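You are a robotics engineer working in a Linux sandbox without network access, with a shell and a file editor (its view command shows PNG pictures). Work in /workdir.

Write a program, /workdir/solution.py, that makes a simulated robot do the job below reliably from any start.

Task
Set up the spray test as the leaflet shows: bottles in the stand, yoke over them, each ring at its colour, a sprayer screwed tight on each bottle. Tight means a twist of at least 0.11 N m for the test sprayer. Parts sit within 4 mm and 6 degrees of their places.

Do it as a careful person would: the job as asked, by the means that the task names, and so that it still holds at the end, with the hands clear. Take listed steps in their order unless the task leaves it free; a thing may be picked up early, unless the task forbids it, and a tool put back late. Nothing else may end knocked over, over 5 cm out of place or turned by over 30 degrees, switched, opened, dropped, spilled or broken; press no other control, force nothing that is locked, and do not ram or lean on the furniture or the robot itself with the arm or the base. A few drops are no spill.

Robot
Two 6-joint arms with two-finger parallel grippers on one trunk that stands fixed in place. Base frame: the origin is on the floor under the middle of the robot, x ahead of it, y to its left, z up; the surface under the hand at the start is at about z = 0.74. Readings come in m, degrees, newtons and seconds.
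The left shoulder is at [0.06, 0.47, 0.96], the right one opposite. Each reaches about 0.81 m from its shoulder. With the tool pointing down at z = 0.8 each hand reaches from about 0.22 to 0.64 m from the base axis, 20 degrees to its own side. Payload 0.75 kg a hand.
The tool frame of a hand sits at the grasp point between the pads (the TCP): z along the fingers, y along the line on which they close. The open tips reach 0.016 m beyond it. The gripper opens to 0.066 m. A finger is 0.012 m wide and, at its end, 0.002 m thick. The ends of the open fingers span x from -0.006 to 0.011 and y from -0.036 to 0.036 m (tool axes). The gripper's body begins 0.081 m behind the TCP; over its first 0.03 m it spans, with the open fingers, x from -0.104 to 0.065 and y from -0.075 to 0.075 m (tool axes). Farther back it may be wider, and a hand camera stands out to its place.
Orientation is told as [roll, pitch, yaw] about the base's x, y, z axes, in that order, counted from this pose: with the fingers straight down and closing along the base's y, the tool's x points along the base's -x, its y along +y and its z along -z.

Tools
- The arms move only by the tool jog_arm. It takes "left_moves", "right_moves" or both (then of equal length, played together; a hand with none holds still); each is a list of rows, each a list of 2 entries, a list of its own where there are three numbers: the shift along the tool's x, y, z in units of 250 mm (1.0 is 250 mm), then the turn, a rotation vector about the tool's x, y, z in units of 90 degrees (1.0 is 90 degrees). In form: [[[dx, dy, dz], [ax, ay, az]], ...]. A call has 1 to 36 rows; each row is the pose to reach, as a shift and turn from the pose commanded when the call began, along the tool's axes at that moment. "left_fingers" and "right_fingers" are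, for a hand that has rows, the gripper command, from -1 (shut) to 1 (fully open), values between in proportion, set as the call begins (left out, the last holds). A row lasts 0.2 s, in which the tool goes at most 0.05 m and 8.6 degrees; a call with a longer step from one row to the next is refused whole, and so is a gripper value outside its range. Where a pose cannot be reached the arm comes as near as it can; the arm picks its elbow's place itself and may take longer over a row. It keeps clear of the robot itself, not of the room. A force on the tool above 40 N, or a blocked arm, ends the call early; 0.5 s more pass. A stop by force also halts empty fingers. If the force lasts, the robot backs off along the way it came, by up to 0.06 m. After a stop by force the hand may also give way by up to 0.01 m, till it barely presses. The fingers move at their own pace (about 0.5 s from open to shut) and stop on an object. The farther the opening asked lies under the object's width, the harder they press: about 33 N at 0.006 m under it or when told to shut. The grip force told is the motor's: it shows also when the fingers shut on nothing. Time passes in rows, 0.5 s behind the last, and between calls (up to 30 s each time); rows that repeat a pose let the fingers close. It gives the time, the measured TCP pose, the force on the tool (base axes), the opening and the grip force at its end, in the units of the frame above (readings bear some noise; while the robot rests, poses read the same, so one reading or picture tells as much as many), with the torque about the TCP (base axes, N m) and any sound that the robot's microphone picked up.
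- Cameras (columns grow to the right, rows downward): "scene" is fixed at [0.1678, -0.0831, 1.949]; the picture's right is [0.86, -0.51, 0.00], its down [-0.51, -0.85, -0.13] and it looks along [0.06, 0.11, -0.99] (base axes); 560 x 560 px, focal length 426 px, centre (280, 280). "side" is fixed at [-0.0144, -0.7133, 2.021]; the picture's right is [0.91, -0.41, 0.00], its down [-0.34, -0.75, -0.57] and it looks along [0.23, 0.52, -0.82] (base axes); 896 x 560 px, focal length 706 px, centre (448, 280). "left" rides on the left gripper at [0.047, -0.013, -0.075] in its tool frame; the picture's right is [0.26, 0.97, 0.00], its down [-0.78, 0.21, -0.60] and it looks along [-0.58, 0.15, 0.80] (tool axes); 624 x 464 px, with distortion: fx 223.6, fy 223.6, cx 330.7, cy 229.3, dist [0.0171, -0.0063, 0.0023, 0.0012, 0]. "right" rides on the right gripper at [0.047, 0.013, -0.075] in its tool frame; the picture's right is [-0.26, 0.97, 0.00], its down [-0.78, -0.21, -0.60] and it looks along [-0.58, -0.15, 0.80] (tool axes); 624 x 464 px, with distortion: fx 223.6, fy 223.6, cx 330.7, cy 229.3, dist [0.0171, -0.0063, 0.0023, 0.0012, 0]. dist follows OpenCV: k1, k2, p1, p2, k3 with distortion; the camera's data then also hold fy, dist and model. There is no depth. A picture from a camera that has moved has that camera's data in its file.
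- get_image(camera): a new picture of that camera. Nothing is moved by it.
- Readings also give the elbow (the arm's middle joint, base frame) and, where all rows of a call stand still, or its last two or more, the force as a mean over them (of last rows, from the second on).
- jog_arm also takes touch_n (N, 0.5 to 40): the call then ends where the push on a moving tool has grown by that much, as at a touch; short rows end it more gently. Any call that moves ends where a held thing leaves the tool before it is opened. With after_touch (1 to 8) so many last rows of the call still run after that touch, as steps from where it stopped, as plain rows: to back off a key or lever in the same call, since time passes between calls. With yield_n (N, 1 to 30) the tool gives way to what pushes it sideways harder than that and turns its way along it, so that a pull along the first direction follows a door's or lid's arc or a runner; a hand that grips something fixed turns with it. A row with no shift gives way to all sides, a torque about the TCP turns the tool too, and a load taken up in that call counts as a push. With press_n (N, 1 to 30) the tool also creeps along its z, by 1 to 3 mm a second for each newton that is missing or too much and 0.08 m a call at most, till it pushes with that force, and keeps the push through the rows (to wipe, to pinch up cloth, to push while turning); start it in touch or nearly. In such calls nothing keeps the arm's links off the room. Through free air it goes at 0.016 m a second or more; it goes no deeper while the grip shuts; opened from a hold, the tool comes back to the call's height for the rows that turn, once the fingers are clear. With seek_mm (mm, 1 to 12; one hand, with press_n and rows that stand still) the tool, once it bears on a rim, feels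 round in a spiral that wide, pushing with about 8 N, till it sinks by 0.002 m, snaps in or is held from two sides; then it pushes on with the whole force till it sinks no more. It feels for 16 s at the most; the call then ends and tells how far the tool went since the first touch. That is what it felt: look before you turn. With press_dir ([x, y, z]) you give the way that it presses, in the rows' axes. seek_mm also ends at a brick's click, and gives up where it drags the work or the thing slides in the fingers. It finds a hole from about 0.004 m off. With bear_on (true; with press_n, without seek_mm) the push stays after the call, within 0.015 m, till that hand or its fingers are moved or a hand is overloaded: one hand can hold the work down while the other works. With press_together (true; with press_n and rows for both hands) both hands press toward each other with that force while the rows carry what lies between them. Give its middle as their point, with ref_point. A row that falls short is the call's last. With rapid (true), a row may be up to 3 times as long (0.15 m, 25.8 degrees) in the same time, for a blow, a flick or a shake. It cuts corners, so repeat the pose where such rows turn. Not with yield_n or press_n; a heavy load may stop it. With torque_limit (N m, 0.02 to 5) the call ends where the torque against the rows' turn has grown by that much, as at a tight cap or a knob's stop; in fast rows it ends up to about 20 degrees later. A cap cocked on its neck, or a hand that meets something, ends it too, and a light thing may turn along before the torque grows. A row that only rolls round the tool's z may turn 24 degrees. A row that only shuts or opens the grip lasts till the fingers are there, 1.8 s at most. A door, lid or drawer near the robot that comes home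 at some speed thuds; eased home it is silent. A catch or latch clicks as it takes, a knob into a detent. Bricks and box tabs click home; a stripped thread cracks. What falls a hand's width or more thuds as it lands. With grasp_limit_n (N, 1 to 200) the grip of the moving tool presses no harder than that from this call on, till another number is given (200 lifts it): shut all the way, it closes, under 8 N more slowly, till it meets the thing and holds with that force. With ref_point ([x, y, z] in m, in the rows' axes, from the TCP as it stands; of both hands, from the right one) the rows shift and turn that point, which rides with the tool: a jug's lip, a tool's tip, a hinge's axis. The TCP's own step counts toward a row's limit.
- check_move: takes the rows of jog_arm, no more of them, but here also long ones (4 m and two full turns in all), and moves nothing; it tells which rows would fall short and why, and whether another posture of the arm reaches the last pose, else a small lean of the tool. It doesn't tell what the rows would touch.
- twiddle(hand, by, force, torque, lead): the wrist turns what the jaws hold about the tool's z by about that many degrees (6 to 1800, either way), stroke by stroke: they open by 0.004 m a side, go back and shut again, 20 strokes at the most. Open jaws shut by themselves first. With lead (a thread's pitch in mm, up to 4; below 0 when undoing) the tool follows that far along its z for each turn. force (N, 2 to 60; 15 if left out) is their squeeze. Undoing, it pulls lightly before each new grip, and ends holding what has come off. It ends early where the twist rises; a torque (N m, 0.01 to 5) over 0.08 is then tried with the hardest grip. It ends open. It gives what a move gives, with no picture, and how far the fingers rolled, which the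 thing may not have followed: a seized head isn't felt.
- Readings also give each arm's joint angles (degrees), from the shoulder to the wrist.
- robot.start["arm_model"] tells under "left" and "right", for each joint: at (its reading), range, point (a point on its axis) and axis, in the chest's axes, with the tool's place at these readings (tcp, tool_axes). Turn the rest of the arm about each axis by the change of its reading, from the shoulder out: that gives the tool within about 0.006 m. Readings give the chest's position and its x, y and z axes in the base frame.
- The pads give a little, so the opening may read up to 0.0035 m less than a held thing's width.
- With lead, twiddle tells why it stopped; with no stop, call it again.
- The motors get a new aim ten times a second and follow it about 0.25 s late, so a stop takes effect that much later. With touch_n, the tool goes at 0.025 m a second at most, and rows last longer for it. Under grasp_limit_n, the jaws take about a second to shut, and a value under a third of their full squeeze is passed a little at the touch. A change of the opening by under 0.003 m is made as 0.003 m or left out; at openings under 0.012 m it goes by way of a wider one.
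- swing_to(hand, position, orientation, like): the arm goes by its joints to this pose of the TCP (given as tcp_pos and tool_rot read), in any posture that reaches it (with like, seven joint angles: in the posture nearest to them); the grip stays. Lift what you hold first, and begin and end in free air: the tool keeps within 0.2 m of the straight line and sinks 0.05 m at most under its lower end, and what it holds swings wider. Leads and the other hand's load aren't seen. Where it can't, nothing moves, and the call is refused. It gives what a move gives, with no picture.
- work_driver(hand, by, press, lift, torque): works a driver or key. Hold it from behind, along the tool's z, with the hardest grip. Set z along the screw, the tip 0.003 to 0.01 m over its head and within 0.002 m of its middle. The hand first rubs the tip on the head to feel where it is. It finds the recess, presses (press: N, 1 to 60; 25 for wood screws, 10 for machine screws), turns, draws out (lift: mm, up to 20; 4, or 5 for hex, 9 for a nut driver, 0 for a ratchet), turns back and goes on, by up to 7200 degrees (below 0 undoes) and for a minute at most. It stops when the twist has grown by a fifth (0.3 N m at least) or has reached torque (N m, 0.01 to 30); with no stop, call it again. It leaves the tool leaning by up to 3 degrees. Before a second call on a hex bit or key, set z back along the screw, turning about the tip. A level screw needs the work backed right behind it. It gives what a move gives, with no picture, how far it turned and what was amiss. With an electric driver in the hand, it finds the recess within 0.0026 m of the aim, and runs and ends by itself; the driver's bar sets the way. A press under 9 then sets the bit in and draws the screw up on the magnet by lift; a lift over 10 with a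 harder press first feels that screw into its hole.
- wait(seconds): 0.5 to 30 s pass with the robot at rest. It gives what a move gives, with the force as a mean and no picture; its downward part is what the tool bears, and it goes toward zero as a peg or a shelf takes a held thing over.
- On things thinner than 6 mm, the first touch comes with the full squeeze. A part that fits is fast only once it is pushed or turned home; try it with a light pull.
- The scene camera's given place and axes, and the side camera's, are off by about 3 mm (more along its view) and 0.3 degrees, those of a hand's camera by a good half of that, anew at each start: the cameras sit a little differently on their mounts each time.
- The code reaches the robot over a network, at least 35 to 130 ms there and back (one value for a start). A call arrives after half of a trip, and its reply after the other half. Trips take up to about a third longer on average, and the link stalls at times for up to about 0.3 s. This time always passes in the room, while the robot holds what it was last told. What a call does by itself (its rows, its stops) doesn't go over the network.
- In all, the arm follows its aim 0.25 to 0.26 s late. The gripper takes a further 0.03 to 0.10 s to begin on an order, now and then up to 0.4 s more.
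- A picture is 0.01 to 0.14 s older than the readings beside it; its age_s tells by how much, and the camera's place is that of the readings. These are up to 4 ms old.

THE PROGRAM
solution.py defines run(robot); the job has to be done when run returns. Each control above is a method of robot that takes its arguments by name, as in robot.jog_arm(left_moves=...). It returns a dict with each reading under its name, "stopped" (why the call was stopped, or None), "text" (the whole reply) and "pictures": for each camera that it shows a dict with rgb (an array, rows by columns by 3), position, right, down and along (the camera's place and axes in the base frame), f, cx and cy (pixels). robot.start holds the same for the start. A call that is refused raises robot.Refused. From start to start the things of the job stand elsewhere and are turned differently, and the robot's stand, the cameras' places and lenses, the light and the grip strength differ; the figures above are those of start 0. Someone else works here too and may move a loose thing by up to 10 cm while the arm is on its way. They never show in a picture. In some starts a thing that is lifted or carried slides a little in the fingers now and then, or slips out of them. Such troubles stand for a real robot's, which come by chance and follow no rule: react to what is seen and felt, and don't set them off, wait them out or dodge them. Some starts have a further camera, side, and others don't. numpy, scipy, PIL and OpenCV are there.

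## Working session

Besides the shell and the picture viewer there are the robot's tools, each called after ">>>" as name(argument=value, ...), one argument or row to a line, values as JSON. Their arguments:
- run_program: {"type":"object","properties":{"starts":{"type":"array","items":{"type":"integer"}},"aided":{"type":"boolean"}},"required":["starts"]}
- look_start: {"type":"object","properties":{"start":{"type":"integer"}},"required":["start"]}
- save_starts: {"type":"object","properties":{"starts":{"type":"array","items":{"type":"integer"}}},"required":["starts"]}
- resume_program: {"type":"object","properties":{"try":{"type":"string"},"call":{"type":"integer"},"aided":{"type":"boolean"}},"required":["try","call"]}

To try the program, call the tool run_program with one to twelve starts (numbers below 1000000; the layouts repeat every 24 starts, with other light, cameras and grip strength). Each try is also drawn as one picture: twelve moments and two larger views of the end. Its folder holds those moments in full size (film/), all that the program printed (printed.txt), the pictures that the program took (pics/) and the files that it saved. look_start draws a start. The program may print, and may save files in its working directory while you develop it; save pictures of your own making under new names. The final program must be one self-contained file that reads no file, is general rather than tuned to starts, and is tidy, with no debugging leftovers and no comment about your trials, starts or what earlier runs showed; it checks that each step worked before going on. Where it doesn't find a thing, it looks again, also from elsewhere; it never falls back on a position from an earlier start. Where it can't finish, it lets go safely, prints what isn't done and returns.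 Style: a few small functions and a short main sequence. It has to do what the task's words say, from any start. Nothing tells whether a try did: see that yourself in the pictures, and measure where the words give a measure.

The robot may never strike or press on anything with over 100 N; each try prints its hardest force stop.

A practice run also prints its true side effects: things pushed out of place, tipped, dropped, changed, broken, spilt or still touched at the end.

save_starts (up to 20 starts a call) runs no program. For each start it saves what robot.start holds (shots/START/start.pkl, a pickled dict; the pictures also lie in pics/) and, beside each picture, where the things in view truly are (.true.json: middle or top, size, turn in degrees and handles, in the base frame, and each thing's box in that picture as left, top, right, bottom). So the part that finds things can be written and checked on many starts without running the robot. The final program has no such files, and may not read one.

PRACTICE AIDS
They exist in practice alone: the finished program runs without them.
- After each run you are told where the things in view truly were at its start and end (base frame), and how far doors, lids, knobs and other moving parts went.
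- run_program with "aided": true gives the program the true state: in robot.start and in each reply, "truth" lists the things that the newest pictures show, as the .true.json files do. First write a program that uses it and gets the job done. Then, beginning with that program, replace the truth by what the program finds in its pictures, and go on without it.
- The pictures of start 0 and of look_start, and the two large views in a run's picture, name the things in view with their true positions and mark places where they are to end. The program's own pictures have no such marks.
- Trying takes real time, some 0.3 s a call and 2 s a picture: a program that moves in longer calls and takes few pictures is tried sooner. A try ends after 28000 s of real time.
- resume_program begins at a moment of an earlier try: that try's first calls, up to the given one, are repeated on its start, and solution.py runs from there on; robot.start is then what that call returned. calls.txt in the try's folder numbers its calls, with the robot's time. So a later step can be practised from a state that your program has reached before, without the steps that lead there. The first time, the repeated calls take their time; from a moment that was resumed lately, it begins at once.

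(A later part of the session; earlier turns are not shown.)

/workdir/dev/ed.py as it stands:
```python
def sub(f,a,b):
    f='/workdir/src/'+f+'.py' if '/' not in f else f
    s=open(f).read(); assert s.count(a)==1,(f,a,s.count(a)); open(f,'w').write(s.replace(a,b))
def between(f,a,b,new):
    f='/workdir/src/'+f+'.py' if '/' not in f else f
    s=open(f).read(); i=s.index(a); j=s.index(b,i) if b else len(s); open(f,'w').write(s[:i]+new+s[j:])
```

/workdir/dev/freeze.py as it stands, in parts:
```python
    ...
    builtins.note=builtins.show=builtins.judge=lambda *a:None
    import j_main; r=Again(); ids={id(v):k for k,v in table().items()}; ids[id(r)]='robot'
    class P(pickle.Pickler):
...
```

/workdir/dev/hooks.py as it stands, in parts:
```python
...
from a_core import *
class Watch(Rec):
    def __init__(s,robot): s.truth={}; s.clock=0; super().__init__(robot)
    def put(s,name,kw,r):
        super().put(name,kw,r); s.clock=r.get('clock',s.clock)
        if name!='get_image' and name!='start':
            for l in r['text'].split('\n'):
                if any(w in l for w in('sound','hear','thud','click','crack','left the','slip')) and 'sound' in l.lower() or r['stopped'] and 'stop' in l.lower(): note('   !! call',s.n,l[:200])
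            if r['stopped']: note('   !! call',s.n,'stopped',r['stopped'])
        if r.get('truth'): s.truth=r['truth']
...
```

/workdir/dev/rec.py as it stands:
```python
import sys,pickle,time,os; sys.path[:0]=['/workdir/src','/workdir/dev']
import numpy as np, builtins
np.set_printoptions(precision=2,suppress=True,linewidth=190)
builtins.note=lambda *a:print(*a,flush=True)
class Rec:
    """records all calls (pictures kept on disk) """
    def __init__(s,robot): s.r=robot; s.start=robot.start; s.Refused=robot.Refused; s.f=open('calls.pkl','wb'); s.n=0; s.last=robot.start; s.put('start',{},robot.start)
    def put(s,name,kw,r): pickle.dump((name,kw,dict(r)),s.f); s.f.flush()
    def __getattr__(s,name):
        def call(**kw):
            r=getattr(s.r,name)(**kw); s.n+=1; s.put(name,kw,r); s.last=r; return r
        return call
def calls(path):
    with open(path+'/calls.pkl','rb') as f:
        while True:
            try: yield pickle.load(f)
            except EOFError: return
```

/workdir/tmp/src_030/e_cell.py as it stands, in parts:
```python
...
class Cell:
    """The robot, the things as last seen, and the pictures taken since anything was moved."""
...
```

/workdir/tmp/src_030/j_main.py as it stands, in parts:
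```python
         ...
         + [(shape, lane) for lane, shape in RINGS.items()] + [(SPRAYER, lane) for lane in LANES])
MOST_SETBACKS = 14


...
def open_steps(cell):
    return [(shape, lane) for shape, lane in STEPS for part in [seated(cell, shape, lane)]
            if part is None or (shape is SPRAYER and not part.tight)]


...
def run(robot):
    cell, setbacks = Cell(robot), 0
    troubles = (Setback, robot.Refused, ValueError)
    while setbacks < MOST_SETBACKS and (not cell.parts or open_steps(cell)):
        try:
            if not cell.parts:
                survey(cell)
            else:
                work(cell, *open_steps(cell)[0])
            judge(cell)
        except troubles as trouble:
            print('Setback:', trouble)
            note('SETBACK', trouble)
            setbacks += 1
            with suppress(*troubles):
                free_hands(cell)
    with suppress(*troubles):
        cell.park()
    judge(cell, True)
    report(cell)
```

>>> run_program(
  starts=[30,34,35,37,39,49,50,51,52,53],
)

```text
start 30: the program ran to its end; ended at 1485 s after 700 calls; force stops 0; side effects: none; picture: runs/031_start30/film.png
truly, at the start (base frame, m): neck yoke middle [0.42, 0.31, 0.76], turned -94.0 degrees; square test bottle middle [0.374, 0.501, 0.797], turned 23.0 degrees; blue lane ring middle [0.27, -0.374, 0.745], turned 18.0 degrees; square test bottle middle [0.266, 0.428, 0.797], turned 111.0 degrees; red lane ring middle [0.322, -0.241, 0.745], turned 177.0 degrees; square test bottle middle [0.283, 0.279, 0.797], turned -51.0 degrees; green lane ring middle [0.25, -0.472, 0.745], turned 81.0 degrees; square test bottle middle [0.278, 0.154, 0.797], turned -77.0 degrees; yellow lane ring middle [0.35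, -0.368, 0.745], turned 12.0 degrees; test sprayer middle [0.413, -0.241, 0.837], turned -90.0 degrees; test sprayer middle [0.478, -0.282, 0.754], turned 9.0 degrees; test sprayer middle [0.516, -0.383, 0.754], turned 3.0 degrees; test sprayer middle [0.477, -0.499, 0.757], turned -168.0 degrees
truly, at the end (base frame, m): neck yoke middle [0.391, -0.02, 0.853], turned -90.0 degrees; square test bottle middle [0.444, -0.074, 0.807], turned 178.0 degrees; blue lane ring middle [0.445, 0.034, 0.844], turned 161.0 degrees; red lane ring middle [0.444, -0.074, 0.844], turned -175.0 degrees; square test bottle middle [0.336, 0.034, 0.807], turned 88.0 degrees; green lane ring middle [0.337, 0.034, 0.844], turned -104.0 degrees; square test bottle middle [0.336, -0.074, 0.807], turned 178.0 degrees; yellow lane ring middle [0.337, -0.074, 0.844], turned 76.0 degrees; test sprayer middle [0.438, 0.039, 0.837], turned -130.0 degrees; test sprayer middle [0.339, -0.067, 0.837], turned 154.0 degrees; test sprayer middle [0.333, 0.04, 0.837], turned -153.0 degrees; test sprayer middle [0.443, -0.067, 0.837], turned -176.0 degrees
Setback: injected: the held thing left the tool
Setback: injected: the held thing left the tool
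Setback: injected: the held thing left the tool
Setback: injected: the held thing left the tool
The spray test is set up.

start 34: the program ran to its end; ended at 3445 s after 1490 calls; force stops 0; side effects: none; picture: runs/031_start34/film.png
truly, at the start (base frame, m): neck yoke middle [0.445, 0.425, 0.76], turned -81.0 degrees; square test bottle middle [0.298, 0.53, 0.797], turned -72.0 degrees; blue lane ring middle [0.26, -0.285, 0.745], turned -62.0 degrees; square test bottle middle [0.281, 0.442, 0.797], turned -64.0 degrees; red lane ring middle [0.31, -0.09, 0.745], turned -56.0 degrees; square test bottle middle [0.326, 0.254, 0.797], turned -89.0 degrees; green lane ring middle [0.343, -0.403, 0.745], turned -148.0 degrees; square test bottle middle [0.257, 0.246, 0.797], turned -158.0 degrees; yellow lane ring middle [0.304, -0.188, 0.745], turned -77.0 degrees; test sprayer middle [0.498, -0.166, 0.757], turned 65.0 degrees; test sprayer middle [0.413, -0.197, 0.837], turned -90.0 degrees; test sprayer middle [0.413, -0.253, 0.837], turned -90.0 degrees; test sprayer middle [0.494, -0.348, 0.757], turned -111.0 degrees; leaflet middle [0.669, 0.08, 0.873], turned -90.0 degrees
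truly, at the end (base frame, m): neck yoke middle [0.389, 0.079, 0.853], turned -90.0 degrees; square test bottle middle [0.336, 0.026, 0.807], turned 177.0 degrees; blue lane ring middle [0.443, 0.133, 0.844], turned -138.0 degrees; square test bottle middle [0.444, 0.026, 0.807], turned -2.0 degrees; red lane ring middle [0.443, 0.026, 0.844], turned -9.0 degrees; square test bottle middle [0.336, 0.134, 0.807], turned -92.0 degrees; green lane ring middle [0.336, 0.133, 0.844], turned 177.0 degrees; square test bottle middle [0.444, 0.134, 0.807], turned -1.0 degrees; yellow lane ring middle [0.335, 0.026, 0.844], turned -22.0 degrees; test sprayer middle [0.446, 0.033, 0.837], turned 160.0 degrees; test sprayer middle [0.439, 0.139, 0.837], turned -142.0 degrees; test sprayer middle [0.334, 0.141, 0.837], turned -167.0 degrees; test sprayer middle [0.337, 0.019, 0.837], turned 5.0 degrees
Setback: injected: the held thing left the tool
Setback: injected: the held thing left the tool
Setback: injected: the held thing left the tool
Setback: injected: the held thing left the tool
Setback: the sprayer cannot be put down
Setback: the sprayer is not where it should be
Setback: injected: the held thing left the tool
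Setback: the sprayer is not where it should be
The spray test is set up.

start 35: the program ran to its end; ended at 522 s after 212 calls; force stops 0; side effects: none; picture: runs/031_start35/film.png
truly, at the start (base frame, m): neck yoke middle [0.561, 0.456, 0.76], turned 176.0 degrees; square test bottle middle [0.288, 0.612, 0.797], turned -88.0 degrees; blue lane ring middle [0.282, -0.258, 0.745], turned 52.0 degrees; square test bottle middle [0.344, 0.504, 0.797], turned -121.0 degrees; red lane ring middle [0.265, -0.017, 0.745], turned -154.0 degrees; square test bottle middle [0.265, 0.312, 0.797], turned -66.0 degrees; green lane ring middle [0.326, -0.36, 0.745], turned 71.0 degrees; square test bottle middle [0.352, 0.401, 0.797], turned -12.0 degrees; yellow lane ring middle [0.268, -0.142, 0.745], turned -12.0 degrees; test sprayer middle [0.413, -0.091, 0.837], turned -90.0 degrees; test sprayer middle [0.413, -0.147, 0.837], turned -90.0 degrees; test sprayer middle [0.543, -0.237, 0.757], turned 166.0 degrees; test sprayer middle [0.457, -0.35, 0.757], turned 22.0 degrees; leaflet middle [0.616, 0.074, 0.873], turned -98.0 degrees
truly, at the end (base frame, m): neck yoke middle [0.561, 0.456, 0.76], turned 176.0 degrees; square test bottle middle [0.336, 0.076, 0.807], turned -89.0 degrees; blue lane ring middle [0.282, -0.258, 0.745], turned 52.0 degrees; square test bottle middle [0.444, 0.077, 0.807], turned -180.0 degrees; red lane ring middle [0.265, -0.017, 0.745], turned -154.0 degrees; square test bottle middle [0.505, 0.047, 0.768], turned 176.0 degrees; green lane ring middle [0.326, -0.36, 0.745], turned 71.0 degrees; square test bottle middle [0.445, 0.183, 0.807], turned 0.0 degrees; yellow lane ring middle [0.268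, -0.142, 0.745], turned -12.0 degrees; test sprayer middle [0.413, -0.091, 0.837], turned -90.0 degrees; test sprayer middle [0.413, -0.147, 0.837], turned -90.0 degrees; test sprayer middle [0.543, -0.237, 0.757], turned 166.0 degrees; test sprayer middle [0.457, -0.35, 0.757], turned 22.0 degrees
Setback: injected: the held thing left the tool
Setback: injected: the held thing left the tool
Setback: no hand can take the part
Setback: the fingers do not get around the bottle
Setback: no hand can take the part
Setback: no hand can take the part
Setback: no hand can take the part
Setback: no hand can take the part
Setback: no hand can take the part
Setback: no hand can take the part
Setback: no hand can take the part
Setback: no hand can take the part
Setback: no hand can take the part
Setback: no hand can take the part
Setback: no hand can take the part
Setback: no hand can take the part
Setback: no hand can take the part
Setback: no hand can take the part
Setback: no hand can take the part
Setback: no hand can take the part
Setback: no hand can take the part
Setback: no hand can take the part
Setback: no hand can take the part
Setback: no hand can take the part
Setback: no hand can take the part
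Not done: bottle in the green lane; yoke over the bottles; blue ring at its colour; red ring at its colour; green ring at its colour; yellow ring at its colour; sprayer screwed tight in the blue lane; sprayer screwed tight in the red lane; sprayer screwed tight in the green lane; sprayer screwed tight in the yellow lane

start 37: the program ran to its end; ended at 22309 s after 7411 calls; force stops 0; side effects: none; picture: runs/031_start37/film.png
truly, at the start (base frame, m): neck yoke middle [0.419, 0.298, 0.76], turned 83.0 degrees; square test bottle middle [0.261, 0.484, 0.797], turned -60.0 degrees; blue lane ring middle [0.249, -0.345, 0.745], turned -66.0 degrees; square test bottle middle [0.26, 0.391, 0.797], turned -98.0 degrees; red lane ring middle [0.267, -0.137, 0.745], turned 95.0 degrees; square test bottle middle [0.279, 0.265, 0.797], turned -84.0 degrees; green lane ring middle [0.36, -0.408, 0.745], turned 18.0 degrees; square test bottle middle [0.257, 0.165, 0.797], turned -66.0 degrees; yellow lane ring middle [0.268, -0.264, 0.745], turned 0.0 degrees; test sprayer middle [0.467, -0.107, 0.755], turned 90.0 degrees; test sprayer middle [0.499, -0.199, 0.752], turned 2.0 degrees; test sprayer middle [0.413, -0.303, 0.837], turned -90.0 degrees; test sprayer middle [0.501, -0.352, 0.757], turned -90.0 degrees; leaflet middle [0.716, 0.032, 0.873], turned -100.0 degrees
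truly, at the end (base frame, m): neck yoke middle [0.39, 0.029, 0.853], turned -90.0 degrees; square test bottle middle [0.336, 0.084, 0.807], turned -92.0 degrees; blue lane ring middle [0.444, 0.083, 0.844], turned 156.0 degrees; square test bottle middle [0.336, -0.024, 0.807], turned 178.0 degrees; red lane ring middle [0.443, -0.024, 0.844], turned 35.0 degrees; square test bottle middle [0.444, 0.084, 0.807], turned -92.0 degrees; green lane ring middle [0.336, 0.083, 0.844], turned 142.0 degrees; square test bottle middle [0.444, -0.024, 0.807], turned -92.0 degrees; yellow lane ring middle [0.336, -0.025, 0.844], turned 14.0 degrees; test sprayer middle [0.342, 0.081, 0.837], turned 66.0 degrees; test sprayer middle [0.342, -0.029, 0.837], turned 50.0 degrees; test sprayer middle [0.44, 0.078, 0.837], turned -32.0 degrees; test sprayer middle [0.443, -0.017, 0.837], turned -175.0 degrees
Setback: injected: the held thing left the tool
Setback: injected: the held thing left the tool
Setback: injected: the held thing left the tool
Setback: the sprayer is not where it should be
Setback: the fingers do not get around the sprayer
Setback: injected: the held thing left the tool
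Setback: injected: the held thing left the tool
Setback: injected: the held thing left the tool
Setback: the sprayer is not where it should be
Setback: the sprayer is not where it should be
Setback: the sprayer is not where it should be
Setback: the sprayer is not where it should be
Setback: the sprayer is not where it should be
Setback: the fingers did not shut on the sprayer
Setback: the sprayer is not where it should be
Setback: the fingers do not get around the sprayer
Setback: the fingers do not get around the sprayer
The spray test is set up.

start 39: the program ran to its end; ended at 797 s after 377 calls; force stops 0; side effects: none; picture: runs/031_start39/film.png
truly, at the start (base frame, m): neck yoke middle [0.451, 0.382, 0.76], turned -81.0 degrees; square test bottle middle [0.278, 0.56, 0.797], turned 11.0 degrees; blue lane ring middle [0.338, -0.179, 0.745], turned -24.0 degrees; square test bottle middle [0.274, 0.352, 0.797], turned -99.0 degrees; red lane ring middle [0.325, -0.096, 0.745], turned -135.0 degrees; square test bottle middle [0.31, 0.282, 0.797], turned -88.0 degrees; green lane ring middle [0.293, -0.277, 0.745], turned 120.0 degrees; square test bottle middle [0.244, 0.265, 0.797], turned -7.0 degrees; yellow lane ring middle [0.255, -0.143, 0.745], turned 28.0 degrees; test sprayer middle [0.437, -0.081, 0.756], turned -75.0 degrees; test sprayer middle [0.508, -0.119, 0.752], turned -23.0 degrees; test sprayer middle [0.413, -0.253, 0.837], turned -90.0 degrees; test sprayer middle [0.516, -0.297, 0.757], turned -74.0 degrees; leaflet middle [0.669, 0.08, 0.873], turned -90.0 degrees
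truly, at the end (base frame, m): neck yoke middle [0.39, 0.08, 0.853], turned -90.0 degrees; square test bottle middle [0.336, 0.025, 0.807], turned -90.0 degrees; blue lane ring middle [0.443, 0.133, 0.844], turned 93.0 degrees; square test bottle middle [0.443, 0.134, 0.807], turned -90.0 degrees; red lane ring middle [0.443, 0.026, 0.844], turned -101.0 degrees; square test bottle middle [0.443, 0.026, 0.807], turned 180.0 degrees; green lane ring middle [0.323, -0.084, 0.759], turned -145.0 degrees; square test bottle middle [0.337, 0.133, 0.807], turned 0.0 degrees; yellow lane ring middle [0.255, -0.143, 0.745], turned 28.0 degrees; test sprayer middle [0.539, -0.11, 0.821], turned 12.0 degrees; test sprayer middle [0.508, -0.113, 0.753], turned -20.0 degrees; test sprayer middle [0.413, -0.253, 0.837], turned -90.0 degrees; test sprayer middle [0.516, -0.297, 0.757], turned -74.0 degrees
Setback: injected: the held thing left the tool
Setback: the fingers do not get around the bottle
Setback: injected: the held thing left the tool
Setback: the yoke is not where it should be
Setback: injected: the held thing left the tool
Setback: injected: the held thing left the tool
Setback: no hand can take the part
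Setback: no hand can take the part
Setback: no hand can take the part
Setback: no hand can take the part
Setback: no hand can take the part
Setback: no hand can take the part
Setback: no hand can take the part
Setback: no hand can take the part
Setback: no hand can take the part
Setback: no hand can take the part
Setback: no hand can take the part
Setback: no hand can take the part
Setback: no hand can take the part
Setback: no hand can take the part
Setback: no hand can take the part
Setback: no hand can take the part
Setback: no hand can take the part
Setback: no hand can take the part
Setback: no hand can take the part
Not done: green ring at its colour; yellow ring at its colour; sprayer screwed tight in the blue lane; sprayer screwed tight in the red lane; sprayer screwed tight in the green lane; sprayer screwed tight in the yellow lane

start 49: the program ran to its end; ended at 1575 s after 728 calls; force stops 0; side effects: none; picture: runs/031_start49/film.png
truly, at the start (base frame, m): neck yoke middle [0.526, 0.31, 0.76], turned 7.0 degrees; square test bottle middle [0.259, 0.47, 0.797], turned -88.0 degrees; blue lane ring middle [0.253, -0.375, 0.745], turned 126.0 degrees; square test bottle middle [0.295, 0.398, 0.797], turned -40.0 degrees; red lane ring middle [0.273, -0.197, 0.745], turned -145.0 degrees; square test bottle middle [0.296, 0.235, 0.797], turned -58.0 degrees; green lane ring middle [0.334, -0.451, 0.745], turned -24.0 degrees; square test bottle middle [0.28, 0.135, 0.797], turned 30.0 degrees; yellow lane ring middle [0.28, -0.267, 0.745], turned 175.0 degrees; test sprayer middle [0.463, -0.146, 0.755], turned 75.0 degrees; test sprayer middle [0.507, -0.28, 0.757], turned -63.0 degrees; test sprayer middle [0.413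, -0.353, 0.837], turned -90.0 degrees; test sprayer middle [0.413, -0.409, 0.837], turned -90.0 degrees; leaflet middle [0.698, -0.025, 0.873], turned -87.0 degrees
truly, at the end (base frame, m): neck yoke middle [0.391, -0.02, 0.853], turned -90.0 degrees; square test bottle middle [0.336, 0.034, 0.807], turned -92.0 degrees; blue lane ring middle [0.445, 0.033, 0.844], turned -24.0 degrees; square test bottle middle [0.336, -0.074, 0.807], turned 178.0 degrees; red lane ring middle [0.445, -0.073, 0.844], turned -145.0 degrees; square test bottle middle [0.444, 0.034, 0.807], turned -91.0 degrees; green lane ring middle [0.336, 0.035, 0.844], turned -46.0 degrees; square test bottle middle [0.445, -0.074, 0.807], turned -1.0 degrees; yellow lane ring middle [0.337, -0.074, 0.844], turned -175.0 degrees; test sprayer middle [0.339, -0.068, 0.837], turned 154.0 degrees; test sprayer middle [0.449, -0.079, 0.837], turned 37.0 degrees; test sprayer middle [0.439, 0.038, 0.837], turned -128.0 degrees; test sprayer middle [0.342, 0.038, 0.837], turned 119.0 degrees
Setback: injected: the held thing left the tool
Setback: injected: the held thing left the tool
Setback: the sprayer is not where it should be
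Setback: injected: the held thing left the tool
Setback: the sprayer is not where it should be
Setback: the fingers did not shut on the sprayer
The spray test is set up.

start 50: the program ran to its end; ended at 1636 s after 773 calls; force stops 0; side effects: none; picture: runs/031_start50/film.png
truly, at the start (base frame, m): neck yoke middle [0.501, 0.356, 0.76], turned -179.0 degrees; square test bottle middle [0.234, 0.49, 0.797], turned 128.0 degrees; blue lane ring middle [0.237, -0.334, 0.745], turned -61.0 degrees; square test bottle middle [0.264, 0.409, 0.797], turned -100.0 degrees; red lane ring middle [0.295, -0.229, 0.745], turned 91.0 degrees; square test bottle middle [0.32, 0.309, 0.797], turned -55.0 degrees; green lane ring middle [0.24, -0.5, 0.745], turned -59.0 degrees; square test bottle middle [0.242, 0.199, 0.797], turned -71.0 degrees; yellow lane ring middle [0.222, -0.191, 0.745], turned 53.0 degrees; test sprayer middle [0.245, -0.21, 0.757], turned 54.0 degrees; test sprayer middle [0.449, -0.266, 0.754], turned 0.0 degrees; test sprayer middle [0.363, -0.303, 0.837], turned -90.0 degrees; test sprayer middle [0.247, -0.404, 0.756], turned -42.0 degrees
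truly, at the end (base frame, m): neck yoke middle [0.339, 0.029, 0.853], turned -90.0 degrees; square test bottle middle [0.286, 0.084, 0.807], turned 87.0 degrees; blue lane ring middle [0.394, 0.083, 0.844], turned -101.0 degrees; square test bottle middle [0.286, -0.024, 0.807], turned 178.0 degrees; red lane ring middle [0.393, -0.024, 0.844], turned -175.0 degrees; green lane ring middle [0.286, 0.083, 0.844], turned -98.0 degrees; square test bottle middle [0.394, -0.024, 0.807], turned -92.0 degrees; yellow lane ring middle [0.285, -0.025, 0.844], turned -46.0 degrees; test sprayer middle [0.293, 0.083, 0.837], turned 80.0 degrees; test sprayer middle [0.394, -0.017, 0.837], turned -176.0 degrees; test sprayer middle [0.39, 0.089, 0.837], turned -142.0 degrees; test sprayer middle [0.289, -0.031, 0.837], turned 20.0 degrees
Setback: injected: the held thing left the tool
Setback: the blue ring is not where it should be
Setback: injected: the held thing left the tool
Setback: injected: the held thing left the tool
Setback: the sprayer is not where it should be
Setback: injected: the held thing left the tool
Setback: the right arm was stopped: stopped in row 5 (right hand): the held thing left the tool; the commanded pose is now the measured one
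The spray test is set up.

start 51: the program ran to its end; ended at 1598 s after 741 calls; force stops 0; side effects: none; picture: runs/031_start51/film.png
truly, at the start (base frame, m): neck yoke middle [0.484, 0.244, 0.76], turned -92.0 degrees; square test bottle middle [0.465, 0.483, 0.797], turned -37.0 degrees; blue lane ring middle [0.348, -0.334, 0.745], turned -45.0 degrees; square test bottle middle [0.323, 0.411, 0.797], turned -38.0 degrees; red lane ring middle [0.246, -0.18, 0.745], turned 128.0 degrees; square test bottle middle [0.34, 0.307, 0.797], turned 16.0 degrees; green lane ring middle [0.263, -0.372, 0.745], turned 27.0 degrees; square test bottle middle [0.319, 0.138, 0.797], turned 80.0 degrees; yellow lane ring middle [0.282, -0.294, 0.745], turned -96.0 degrees; test sprayer middle [0.382, -0.172, 0.756], turned -79.0 degrees; test sprayer middle [0.413, -0.297, 0.837], turned -90.0 degrees; test sprayer middle [0.518, -0.303, 0.755], turned 73.0 degrees; test sprayer middle [0.493, -0.376, 0.758], turned -71.0 degrees; leaflet middle [0.696, 0.05, 0.873], turned -93.0 degrees
truly, at the end (base frame, m): neck yoke middle [0.39, -0.021, 0.853], turned -90.0 degrees; square test bottle middle [0.336, 0.034, 0.807], turned 178.0 degrees; blue lane ring middle [0.444, 0.033, 0.844], turned 50.0 degrees; square test bottle middle [0.444, -0.074, 0.807], turned 178.0 degrees; red lane ring middle [0.443, -0.074, 0.844], turned 5.0 degrees; square test bottle middle [0.336, -0.073, 0.807], turned 90.0 degrees; green lane ring middle [0.336, 0.034, 0.844], turned 147.0 degrees; yellow lane ring middle [0.336, -0.074, 0.844], turned 155.0 degrees; test sprayer middle [0.445, -0.067, 0.837], turned 169.0 degrees; test sprayer middle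 [0.439, 0.038, 0.837], turned -129.0 degrees; test sprayer middle [0.341, -0.079, 0.837], turned 43.0 degrees; test sprayer middle [0.338, 0.041, 0.837], turned 164.0 degrees
Setback: injected: the held thing left the tool
Setback: injected: the held thing left the tool
Setback: injected: the held thing left the tool
Setback: injected: the held thing left the tool
Setback: injected: the held thing left the tool
The spray test is set up.

start 52: the program ran to its end; ended at 1712 s after 826 calls; force stops 1, the hardest at 48 N; side effects: none; picture: runs/031_start52/film.png
truly, at the start (base frame, m): neck yoke middle [0.502, 0.365, 0.76], turned -90.0 degrees; square test bottle middle [0.394, 0.558, 0.797], turned -140.0 degrees; blue lane ring middle [0.345, -0.171, 0.745], turned -68.0 degrees; square test bottle middle [0.35, 0.459, 0.797], turned -59.0 degrees; red lane ring middle [0.293, -0.061, 0.745], turned -162.0 degrees; square test bottle middle [0.334, 0.34, 0.797], turned -114.0 degrees; green lane ring middle [0.35, -0.442, 0.745], turned -97.0 degrees; square test bottle middle [0.313, 0.257, 0.797], turned -68.0 degrees; yellow lane ring middle [0.282, -0.247, 0.745], turned -74.0 degrees; test sprayer middle [0.531, -0.068, 0.761], turned -85.0 degrees; test sprayer middle [0.292, -0.212, 0.769], turned -11.0 degrees; test sprayer middle [0.472, -0.256, 0.769], turned 33.0 degrees; test sprayer middle [0.361, -0.349, 0.757], turned 76.0 degrees
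truly, at the end (base frame, m): neck yoke middle [0.441, 0.08, 0.853], turned -90.0 degrees; square test bottle middle [0.386, 0.026, 0.807], turned 178.0 degrees; blue lane ring middle [0.495, 0.134, 0.844], turned 51.0 degrees; square test bottle middle [0.386, 0.134, 0.807], turned -2.0 degrees; red lane ring middle [0.495, 0.026, 0.844], turned -55.0 degrees; square test bottle middle [0.494, 0.026, 0.807], turned -92.0 degrees; green lane ring middle [0.386, 0.134, 0.844], turned 21.0 degrees; square test bottle middle [0.494, 0.134, 0.807], turned -92.0 degrees; yellow lane ring middle [0.387, 0.026, 0.844], turned -10.0 degrees; test sprayer middle [0.387, 0.033, 0.837], turned 169.0 degrees; test sprayer middle [0.49, 0.128, 0.837], turned -32.0 degrees; test sprayer middle [0.393, 0.134, 0.837], turned 86.0 degrees; test sprayer middle [0.495, 0.033, 0.837], turned 170.0 degrees
Setback: injected: the held thing left the tool
Setback: injected: the held thing left the tool
Setback: injected: the held thing left the tool
Setback: injected: the held thing left the tool
Setback: injected: the held thing left the tool
Setback: the sprayer is not where it should be
Setback: the right arm was stopped: stopped in row 2 (right hand): the force on the tool passed its limit at 48 N (the readings are from after the stop); the commanded pose is now the measured one
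Setback: injected: the held thing left the tool
The spray test is set up.

start 53: the program ran to its end; ended at 2151 s after 989 calls; force stops 0; side effects: none; picture: runs/031_start53/film.png
truly, at the start (base frame, m): neck yoke middle [0.551, 0.223, 0.76], turned -94.0 degrees; square test bottle middle [0.456, 0.411, 0.797], turned -85.0 degrees; blue lane ring middle [0.364, -0.455, 0.745], turned -90.0 degrees; square test bottle middle [0.38, 0.216, 0.797], turned -112.0 degrees; red lane ring middle [0.353, -0.199, 0.745], turned -54.0 degrees; square test bottle middle [0.357, 0.129, 0.797], turned 69.0 degrees; green lane ring middle [0.398, -0.512, 0.745], turned -98.0 degrees; square test bottle middle [0.363, 0.044, 0.797], turned 75.0 degrees; yellow lane ring middle [0.399, -0.35, 0.745], turned -58.0 degrees; test sprayer middle [0.533, -0.291, 0.757], turned -63.0 degrees; test sprayer middle [0.421, -0.357, 0.774], turned -149.0 degrees; test sprayer middle [0.513, -0.453, 0.837], turned -90.0 degrees; test sprayer middle [0.466, -0.543, 0.754], turned -171.0 degrees
truly, at the end (base frame, m): neck yoke middle [0.489, -0.121, 0.853], turned -90.0 degrees; blue lane ring middle [0.543, -0.066, 0.844], turned -162.0 degrees; red lane ring middle [0.543, -0.174, 0.844], turned -55.0 degrees; square test bottle middle [0.436, -0.174, 0.807], turned 177.0 degrees; green lane ring middle [0.435, -0.066, 0.844], turned -27.0 degrees; square test bottle middle [0.544, -0.174, 0.807], turned -3.0 degrees; yellow lane ring middle [0.435, -0.175, 0.844], turned -55.0 degrees; test sprayer middle [0.442, -0.069, 0.837], turned 66.0 degrees; test sprayer middle [0.547, -0.168, 0.837], turned 151.0 degrees; test sprayer middle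 [0.539, -0.06, 0.837], turned -141.0 degrees; test sprayer middle [0.436, -0.181, 0.837], turned -3.0 degrees
Setback: injected: the held thing left the tool
Setback: injected: the held thing left the tool
Setback: injected: the held thing left the tool
Setback: injected: the held thing left the tool
Setback: injected: the held thing left the tool
Setback: not to be seen: sprayer
Setback: not to be seen: sprayer
The spray test is set up.
```

```bash
cd /workdir
sort -k2 -n tmp/memlog.txt | tail -2; for d in runs/031_*; do echo $d $(stat -c %y $d/log.txt | cut -c12-19) $(tail -1 $d/log.txt); done; grep -E '===|SETBACK|setback|INJ|deliver (spot|back)' runs/031_start37/log.txt | sed 's/ \+/ /g' | cut -c1-150 | sed -n 18,75p
```

```text
16:54:49 2305 261128 251928 247436
16:50:23 2322 251708 243136 241512
runs/031_start30 17:14:22 [ 700 1485] cpu 77.647836252
runs/031_start34 17:52:53 [1490 3445] cpu 422.188987172
runs/031_start35 16:56:48 [ 212 522] cpu 131.187596123
runs/031_start37 23:42:11 [7411 22309] cpu 9508.75494199
runs/031_start39 16:59:09 [ 377 796] cpu 56.702719756
runs/031_start49 17:16:10 [ 728 1575] cpu 93.739572254
runs/031_start50 17:16:14 [ 773 1636] cpu 86.388096201
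runs/031_start51 17:15:23 [ 741 1598] cpu 70.704674852
runs/031_start52 17:17:55 [ 826 1712] cpu 79.424340652
runs/031_start53 17:23:52 [ 989 2151] cpu 131.086043116
[ 290 625] SETBACK injected: the held thing left the tool
[ 303 651] === move green ring green right grip 0 cost 1.9 tilt 20/20 [ 0.41 -0.47 0.74] [0.34 0.08 0.84]
[ 323 695] === move yellow ring yellow right grip 0 cost 1.5 tilt 0/0 [ 0.27 -0.26 0.75] [ 0.34 -0.02 0.84]
[ 343 732] === move sprayer blue right grip 0 cost 2.1 tilt 45/45 [ 0.41 -0.3 0.84] [0.45 0.08 0.86]
[ 354 755] !! INJECTED drop sprayer [ 0.47 -0.15 0.98]
[ 357 759] setback injected: the held thing left the tool
[ 358 760] SETBACK injected: the held thing left the tool
[ 371 789] === move sprayer ASIDE right grip 3 cost 20.5 tilt 8/15 [ 0.47 -0.11 0.76] [ 0.28 -0.25 0.76]
[ 374 816] SETBACK the sprayer is not where it should be
[ 386 843] === move sprayer blue right grip 4 cost 10.2 tilt 17/48 [ 0.34 -0.1 0.81] [ 0.25 -0.02 0.76]
[ 395 874] deliver spot cost 5.7 [ 0.29 -0.31 0.76]
[ 408 902] === move sprayer blue right grip 4 cost 10.4 tilt 2/0 [ 0.28 -0.33 0.76] [0.26 0.18 0.76]
[ 417 932] deliver spot cost 6.2 [ 0.31 -0.41 0.76]
[ 427 947] === move sprayer blue right grip 4 cost 11.3 tilt 19/20 [ 0.31 -0.43 0.76] [0.32 0.21 0.76]
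[ 435 970] deliver spot cost 7.4 [ 0.28 -0.38 0.76]
[ 445 984] === move sprayer blue right grip 1 cost 7.8 tilt 17/18 [ 0.5 -0.35 0.76] [ 0.28 -0.12 0.76]
[ 455 1017] deliver spot cost 5.4 [ 0.55 -0.47 0.76]
[ 465 1032] === move sprayer blue right grip 4 cost 12.6 tilt 1/0 [ 0.28 -0.39 0.76] [0.25 0.07 0.76]
[ 475 1062] deliver spot cost 8.2 [ 0.28 -0.26 0.76]
[ 485 1078] === move sprayer blue right grip 4 cost 10.0 tilt 2/0 [ 0.56 -0.46 0.76] [0.27 0.16 0.76]
[ 494 1107] deliver spot cost 6.4 [ 0.49 -0.49 0.76]
[ 504 1122] === move sprayer blue right grip 2 cost 11.3 tilt 16/15 [ 0.5 -0.48 0.76] [0.25 0.07 0.76]
[ 513 1145] deliver spot cost 7.3 [ 0.56 -0.48 0.76]
[ 523 1161] === move sprayer blue right grip 1 cost 11.5 tilt 2/0 [ 0.57 -0.46 0.76] [0.24 0.04 0.76]
[ 532 1184] deliver spot cost 8.2 [ 0.56 -0.44 0.76]
[ 542 1199] === move sprayer blue right grip 4 cost 12.8 tilt 2/0 [ 0.56 -0.42 0.76] [0.26 0.15 0.76]
[ 551 1222] deliver spot cost 9.2 [ 0.52 -0.48 0.76]
[ 561 1237] === move sprayer blue right grip 1 cost 12.4 tilt 11/10 [ 0.53 -0.47 0.76] [ 0.28 -0.12 0.76]
[ 570 1260] deliver spot cost 10.3 [ 0.3 -0.48 0.76]
[ 581 1279] === move sprayer blue right grip 4 cost 13.8 tilt 2/0 [ 0.28 -0.28 0.76] [ 0.25 -0.03 0.76]
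[ 590 1306] deliver spot cost 9.2 [ 0.29 -0.31 0.76]
[ 600 1321] === move sprayer ASIDE right grip 3 cost 21.3 tilt 24/30 [ 0.47 -0.11 0.76] [ 0.56 -0.37 0.76]
[ 611 1359] deliver spot cost 5.8 [ 0.55 -0.49 0.76]
[ 623 1386] === move sprayer blue right grip 1 cost 10.4 tilt 16/0 [ 0.5 -0.2 0.75] [0.25 0.04 0.76]
[ 632 1412] deliver spot cost 5.3 [ 0.55 -0.24 0.76]
[ 642 1428] === move sprayer blue right grip 1 cost 9.6 tilt 8/10 [ 0.54 -0.47 0.76] [ 0.25 -0.07 0.76]
[ 650 1450] deliver spot cost 6.4 [ 0.55 -0.45 0.76]
[ 660 1465] === move sprayer blue right grip 2 cost 10.7 tilt 16/15 [ 0.55 -0.22 0.76] [0.26 0.02 0.76]
[ 669 1490] deliver spot cost 6.7 [ 0.55 -0.27 0.76]
[ 679 1505] === move sprayer blue right grip 4 cost 11.6 tilt 2/0 [ 0.55 -0.43 0.76] [ 0.26 -0.07 0.76]
[ 688 1529] deliver spot cost 7.2 [ 0.52 -0.49 0.76]
[ 698 1545] === move sprayer blue right grip 2 cost 11.8 tilt 14/15 [ 0.56 -0.26 0.76] [ 0.27 -0.03 0.76]
[ 707 1568] deliver spot cost 7.3 [ 0.55 -0.23 0.76]
[ 717 1583] === move sprayer blue right grip 1 cost 12.2 tilt 2/0 [ 0.54 -0.48 0.76] [ 0.24 -0.04 0.76]
[ 726 1608] deliver spot cost 8.3 [ 0.52 -0.46 0.76]
[ 736 1624] === move sprayer blue right grip 1 cost 12.4 tilt 9/10 [ 0.52 -0.44 0.76] [ 0.26 -0.11 0.76]
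[ 744 1648] deliver spot cost 9.4 [ 0.55 -0.44 0.76]
[ 754 1663] === move sprayer blue right grip 4 cost 12.8 tilt 2/0 [ 0.55 -0.21 0.76] [0.25 0.18 0.76]
[ 760 1688] SETBACK the fingers do not get around the sprayer
[ 773 1716] === move sprayer blue right grip 2 cost 12.1 tilt 14/15 [ 0.55 -0.21 0.76] [ 0.24 -0.02 0.76]
[ 782 1748] deliver spot cost 8.8 [ 0.55 -0.32 0.76]
[ 792 1763] === move sprayer blue right grip 1 cost 13.5 tilt 1/0 [ 0.28 -0.33 0.76] [0.24 0.02 0.76]
[ 802 1798] deliver spot cost 10.1 [ 0.27 -0.26 0.76]
[ 812 1813] === move sprayer blue right grip 1 cost 13.3 tilt 2/0 [ 0.55 -0.42 0.76] [ 0.24 -0.02 0.76]
[ 821 1846] deliver spot cost 10.5 [ 0.48 -0.49 0.76]
[ 831 1864] === move sprayer blue right grip 1 cost 11.8 tilt 19/18 [ 0.54 -0.3 0.76] [ 0.28 -0.12 0.76]
[ 839 1897] deliver spot cost 9.8 [ 0.56 -0.26 0.76]
[ 849 1912] === move sprayer blue right grip 1 cost 14.1 tilt 2/0 [ 0.3 -0.47 0.76] [0.24 0.02 0.76]
```

```bash
cd /workdir && export OMP_NUM_THREADS=1 OPENBLAS_NUM_THREADS=1 && PYTHONPATH=dev python - <<'E'
from ed import *
sub('dev/hooks.py',"        super().put(name,kw,r); s.clock=r.get('clock',s.clock)\n","        super().put(name,kw,r); s.clock=r.get('clock',s.clock)\n        if time.time()-T0>LIMIT: raise SystemError('real time is up')\n")
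sub('dev/hooks.py',"class Watch(Rec):","T0,LIMIT=time.time(),2700\nclass Watch(Rec):")
sub('j_main',"MOST_SETBACKS = 14\n","MOST_MOVES, MOST_SETBACKS = 60, 14\n")
between('j_main',"    cell, setbacks = Cell(robot), 0","        try:\n            if not cell.parts:",'''    cell, setbacks = Cell(robot), 0
    troubles = (Setback, robot.Refused, ValueError)
    for _ in range(MOST_MOVES):
        if setbacks == MOST_SETBACKS or (cell.parts and not open_steps(cell)):
            break
''')
E
sed -i "s/^    import j_main; r=Again(); ids=/    import j_main\n    if '--drops' in os.environ.get('FZ',''):\n        sys.path.append('\/workdir\/dev'); import inject; os.chdir(d); inject.install(dict(bottle=.35,yoke=.5,ring=.25,sprayer=.3))\n    r=Again(); ids=/" dev/freeze.py
export FZ=--drops; (timeout 400 python dev/freeze.py 031_start37 deliver 395 417 & (timeout 200 python dev/freeze.py 031_start35 next_move 160 212;  timeout 200 python dev/freeze.py 031_start39 next_move 375) ; wait) 2>&1 | grep -v Setback; for s in 34 35 39; do echo == $s; grep -E '===|SETBACK|setback|INJ|deliver (spot|back)' runs/031_start$s/log.txt | sed 's/ \+/ /g' | cut -c1-130 | uniq -f2 | tail -n +$([ $s = 34 ] && echo 22 || echo 1) | head -48; done
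```

```text
== 34
[ 330 720] setback injected: the held thing left the tool
[ 331 721] SETBACK injected: the held thing left the tool
[ 348 761] === move green ring green right grip 0 cost 1.9 tilt 30/30 [ 0.56 -0.21 0.74] [0.33 0.13 0.84]
[ 368 800] === move yellow ring yellow right grip 0 cost 1.7 tilt 10/10 [ 0.3 -0.19 0.75] [0.33 0.02 0.84]
[ 388 837] === move sprayer blue right grip 1 cost 7.4 tilt 27/29 [ 0.49 -0.35 0.76] [ 0.28 -0.15 0.76]
[ 398 865] deliver spot cost 5.6 [ 0.55 -0.41 0.76]
[ 408 882] === move sprayer blue right grip 1 cost 6.8 tilt 3/0 [ 0.49 -0.17 0.76] [ 0.29 -0.16 0.76]
[ 417 909] deliver spot cost 5.2 [ 0.28 -0.29 0.76]
[ 429 934] === move sprayer blue right grip 1 cost 7.2 tilt 2/0 [ 0.27 -0.31 0.76] [ 0.27 -0.16 0.76]
[ 437 958] deliver spot cost 6.1 [ 0.28 -0.21 0.76]
[ 448 976] === move sprayer blue right grip 1 cost 8.3 tilt 2/0 [ 0.28 -0.23 0.76] [ 0.27 -0.14 0.76]
[ 456 1001] deliver spot cost 7.2 [ 0.31 -0.44 0.76]
[ 468 1028] === move sprayer blue right grip 1 cost 8.0 tilt 2/0 [ 0.56 -0.39 0.76] [ 0.29 -0.16 0.76]
[ 476 1054] deliver spot cost 6.3 [ 0.27 -0.15 0.76]
[ 489 1084] === move sprayer blue left grip 1 cost 5.3 tilt 35/60 [ 0.26 -0.17 0.76] [0.44 0.13 0.86]
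[ 503 1120] !! INJECTED drop sprayer [ 0.3 -0.17 0.99]
[ 506 1125] setback injected: the held thing left the tool
[ 507 1125] SETBACK injected: the held thing left the tool
[ 522 1163] === move sprayer blue right grip 1 cost 10.0 tilt 2/0 [ 0.3 -0.43 0.76] [ 0.28 -0.13 0.76]
[ 531 1193] deliver spot cost 8.2 [ 0.48 -0.43 0.76]
[ 542 1212] === move sprayer blue right grip 2 cost 12.3 tilt 90/30 [ 0.41 -0.25 0.84] [ 0.3 -0.24 0.76]
[ 553 1245] deliver spot cost 6.6 [ 0.29 -0.44 0.76]
[ 565 1274] === move sprayer blue right grip 0 cost 2.7 tilt 60/60 [ 0.41 -0.2 0.84] [0.44 0.13 0.86]
[ 634 1416] === move sprayer red right grip 1 cost 2.9 tilt 35/60 [ 0.47 -0.42 0.76] [0.44 0.03 0.86]
[ 697 1552] === move sprayer green right grip 1 cost 3.0 tilt 35/60 [ 0.28 -0.42 0.76] [0.33 0.13 0.86]
[ 781 1720] setback the right arm cannot go straight there
[ 782 1726] deliver back cost inf [ 0.29 -0.44 0.76]
[ 782 1726] setback the right arm cannot reach there
[ 782 1726] deliver back cost inf [ 0.29 -0.44 0.76]
[ 782 1726] setback the right arm cannot reach there
[ 782 1726] SETBACK the sprayer cannot be put down
[ 805 1797] === move sprayer green right grip 4 cost 10.2 tilt 40/48 [ 0.19 -0.19 0.81] [ 0.32 -0.43 0.76]
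[ 814 1821] deliver spot cost 7.4 [ 0.28 -0.4 0.76]
[ 825 1843] === move sprayer green right grip 1 cost 3.4 tilt 25/70 [ 0.27 -0.39 0.76] [0.33 0.13 0.86]
[ 858 1909] deliver spot cost 8.2 [ 0.52 -0.44 0.76]
[ 869 1934] === move sprayer green right grip 1 cost 5.3 tilt 26/70 [ 0.5 -0.44 0.76] [0.33 0.13 0.86]
[ 901 1999] deliver spot cost 10.4 [ 0.35 -0.44 0.76]
[ 912 2027] === move sprayer green right grip 1 cost 5.8 tilt 35/60 [ 0.34 -0.43 0.76] [0.33 0.13 0.86]
[ 942 2089] deliver spot cost 11.6 [ 0.35 -0.44 0.76]
[ 955 2119] === move sprayer green right grip 1 cost 9.4 tilt 35/60 [ 0.33 -0.43 0.76] [0.33 0.13 0.86]
[ 985 2182] deliver spot cost 12.5 [ 0.35 -0.44 0.76]
[ 999 2217] === move sprayer green right grip 1 cost 11.8 tilt 35/60 [ 0.33 -0.43 0.76] [0.33 0.13 0.86]
[1037 2301] deliver spot cost 13.5 [ 0.29 -0.43 0.76]
[1051 2332] === move sprayer green right grip 1 cost 9.4 tilt 35/60 [ 0.27 -0.42 0.76] [0.33 0.13 0.86]
[1083 2412] deliver spot cost 14.6 [ 0.34 -0.44 0.76]
[1096 2446] === move sprayer green right grip 1 cost 9.8 tilt 35/60 [ 0.32 -0.42 0.76] [0.33 0.13 0.86]
[1127 2522] deliver spot cost 15.6 [ 0.3 -0.44 0.76]
[1140 2555] === move sprayer green right grip 1 cost 13.4 tilt 35/60 [ 0.28 -0.43 0.76] [0.33 0.13 0.86]
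== 35
[ 75 183] === move bottle red left grip 0 cost 0.8 tilt 0/0 [0.26 0.31 0.8 ] [0.44 0.07 0.75]
[ 87 245] !! INJECTED drop bottle [0.43 0.11 0.9 ]
[ 90 249] setback injected: the held thing left the tool
[ 91 250] SETBACK injected: the held thing left the tool
[ 104 282] === move bottle red left grip 0 cost 0.8 tilt 0/0 [0.34 0.5 0.8 ] [0.44 0.07 0.75]
[ 124 322] === move bottle blue left grip 0 cost 0.7 tilt 0/0 [0.35 0.39 0.8 ] [0.44 0.18 0.75]
[ 143 358] === move bottle yellow left grip 0 cost 0.8 tilt 0/0 [0.29 0.61 0.8 ] [0.34 0.07 0.75]
[ 153 378] !! INJECTED drop bottle [0.34 0.57 0.83]
[ 156 382] setback injected: the held thing left the tool
[ 157 383] SETBACK injected: the held thing left the tool
[ 170 410] === move bottle yellow left grip 0 cost 1.9 tilt 34/60 [0.41 0.62 0.77] [0.34 0.07 0.75]
[ 190 450] SETBACK no hand can take the part
[ 191 455] === move bottle green right grip 0 cost 11.1 tilt 17/71 [0.5 0.04 0.77] [ 0.25 -0.39 0.74]
[ 199 482] SETBACK the fingers do not get around the bottle
[ 212 522] SETBACK no hand can take the part
== 39
[ 71 165] === move bottle red left grip 0 cost 1.0 tilt 15/15 [0.31 0.28 0.8 ] [0.44 0.03 0.75]
[ 91 215] === move bottle blue left grip 0 cost 0.7 tilt 0/0 [0.24 0.27 0.8 ] [0.44 0.13 0.75]
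[ 100 231] !! INJECTED drop bottle [0.35 0.15 0.94]
[ 103 235] setback injected: the held thing left the tool
[ 104 236] SETBACK injected: the held thing left the tool
[ 118 271] === move bottle blue left grip 0 cost 0.7 tilt 0/0 [0.27 0.35 0.8 ] [0.44 0.13 0.75]
[ 138 308] === move bottle yellow left grip 0 cost 0.8 tilt 0/0 [0.28 0.56 0.8 ] [0.34 0.03 0.75]
[ 159 350] === move bottle green left grip 0 cost 4.5 tilt 15/75 [0.36 0.09 0.8 ] [0.41 0.6 0.74]
[ 164 362] SETBACK the fingers do not get around the bottle
[ 176 388] === move bottle green left grip 0 cost 6.4 tilt 15/75 [0.36 0.09 0.8 ] [0.52 0.59 0.74]
[ 208 451] === move yoke None left grip 0 cost 0.7 tilt 0/0 [0.45 0.38 0.76] [0.39 0.08 0.83]
[ 221 477] !! INJECTED drop yoke [0.49 0.37 0.86]
[ 224 481] setback injected: the held thing left the tool
[ 225 482] SETBACK injected: the held thing left the tool
[ 239 512] === move yoke None left grip 0 cost 0.7 tilt 0/0 [0.48 0.36 0.76] [0.39 0.08 0.83]
[ 242 520] SETBACK the yoke is not where it should be
[ 255 549] === move yoke None left grip 0 cost 0.7 tilt 0/0 [0.51 0.44 0.76] [0.39 0.08 0.83]
[ 277 590] === move blue ring blue right grip 0 cost 2.7 tilt 38/38 [ 0.34 -0.18 0.75] [0.44 0.13 0.84]
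[ 299 637] === move red ring red right grip 0 cost 1.8 tilt 20/20 [ 0.32 -0.1 0.75] [0.44 0.03 0.84]
[ 320 677] === move green ring green right grip 0 cost 2.0 tilt 30/30 [ 0.29 -0.28 0.74] [0.34 0.13 0.84]
[ 330 698] !! INJECTED drop green ring [ 0.34 -0.11 0.88]
[ 333 702] setback injected: the held thing left the tool
[ 334 703] SETBACK injected: the held thing left the tool
[ 348 730] === move sprayer ASIDE right grip 4 cost 21.0 tilt 20/20 [ 0.44 -0.08 0.76] [ 0.3 -0.29 0.76]
[ 358 754] deliver spot cost 5.4 [ 0.34 -0.44 0.76]
[ 360 762] !! INJECTED drop sprayer [ 0.47 -0.1 0.88]
[ 363 766] setback injected: the held thing left the tool
[ 364 767] SETBACK injected: the held thing left the tool
[ 377 796] SETBACK no hand can take the part
```

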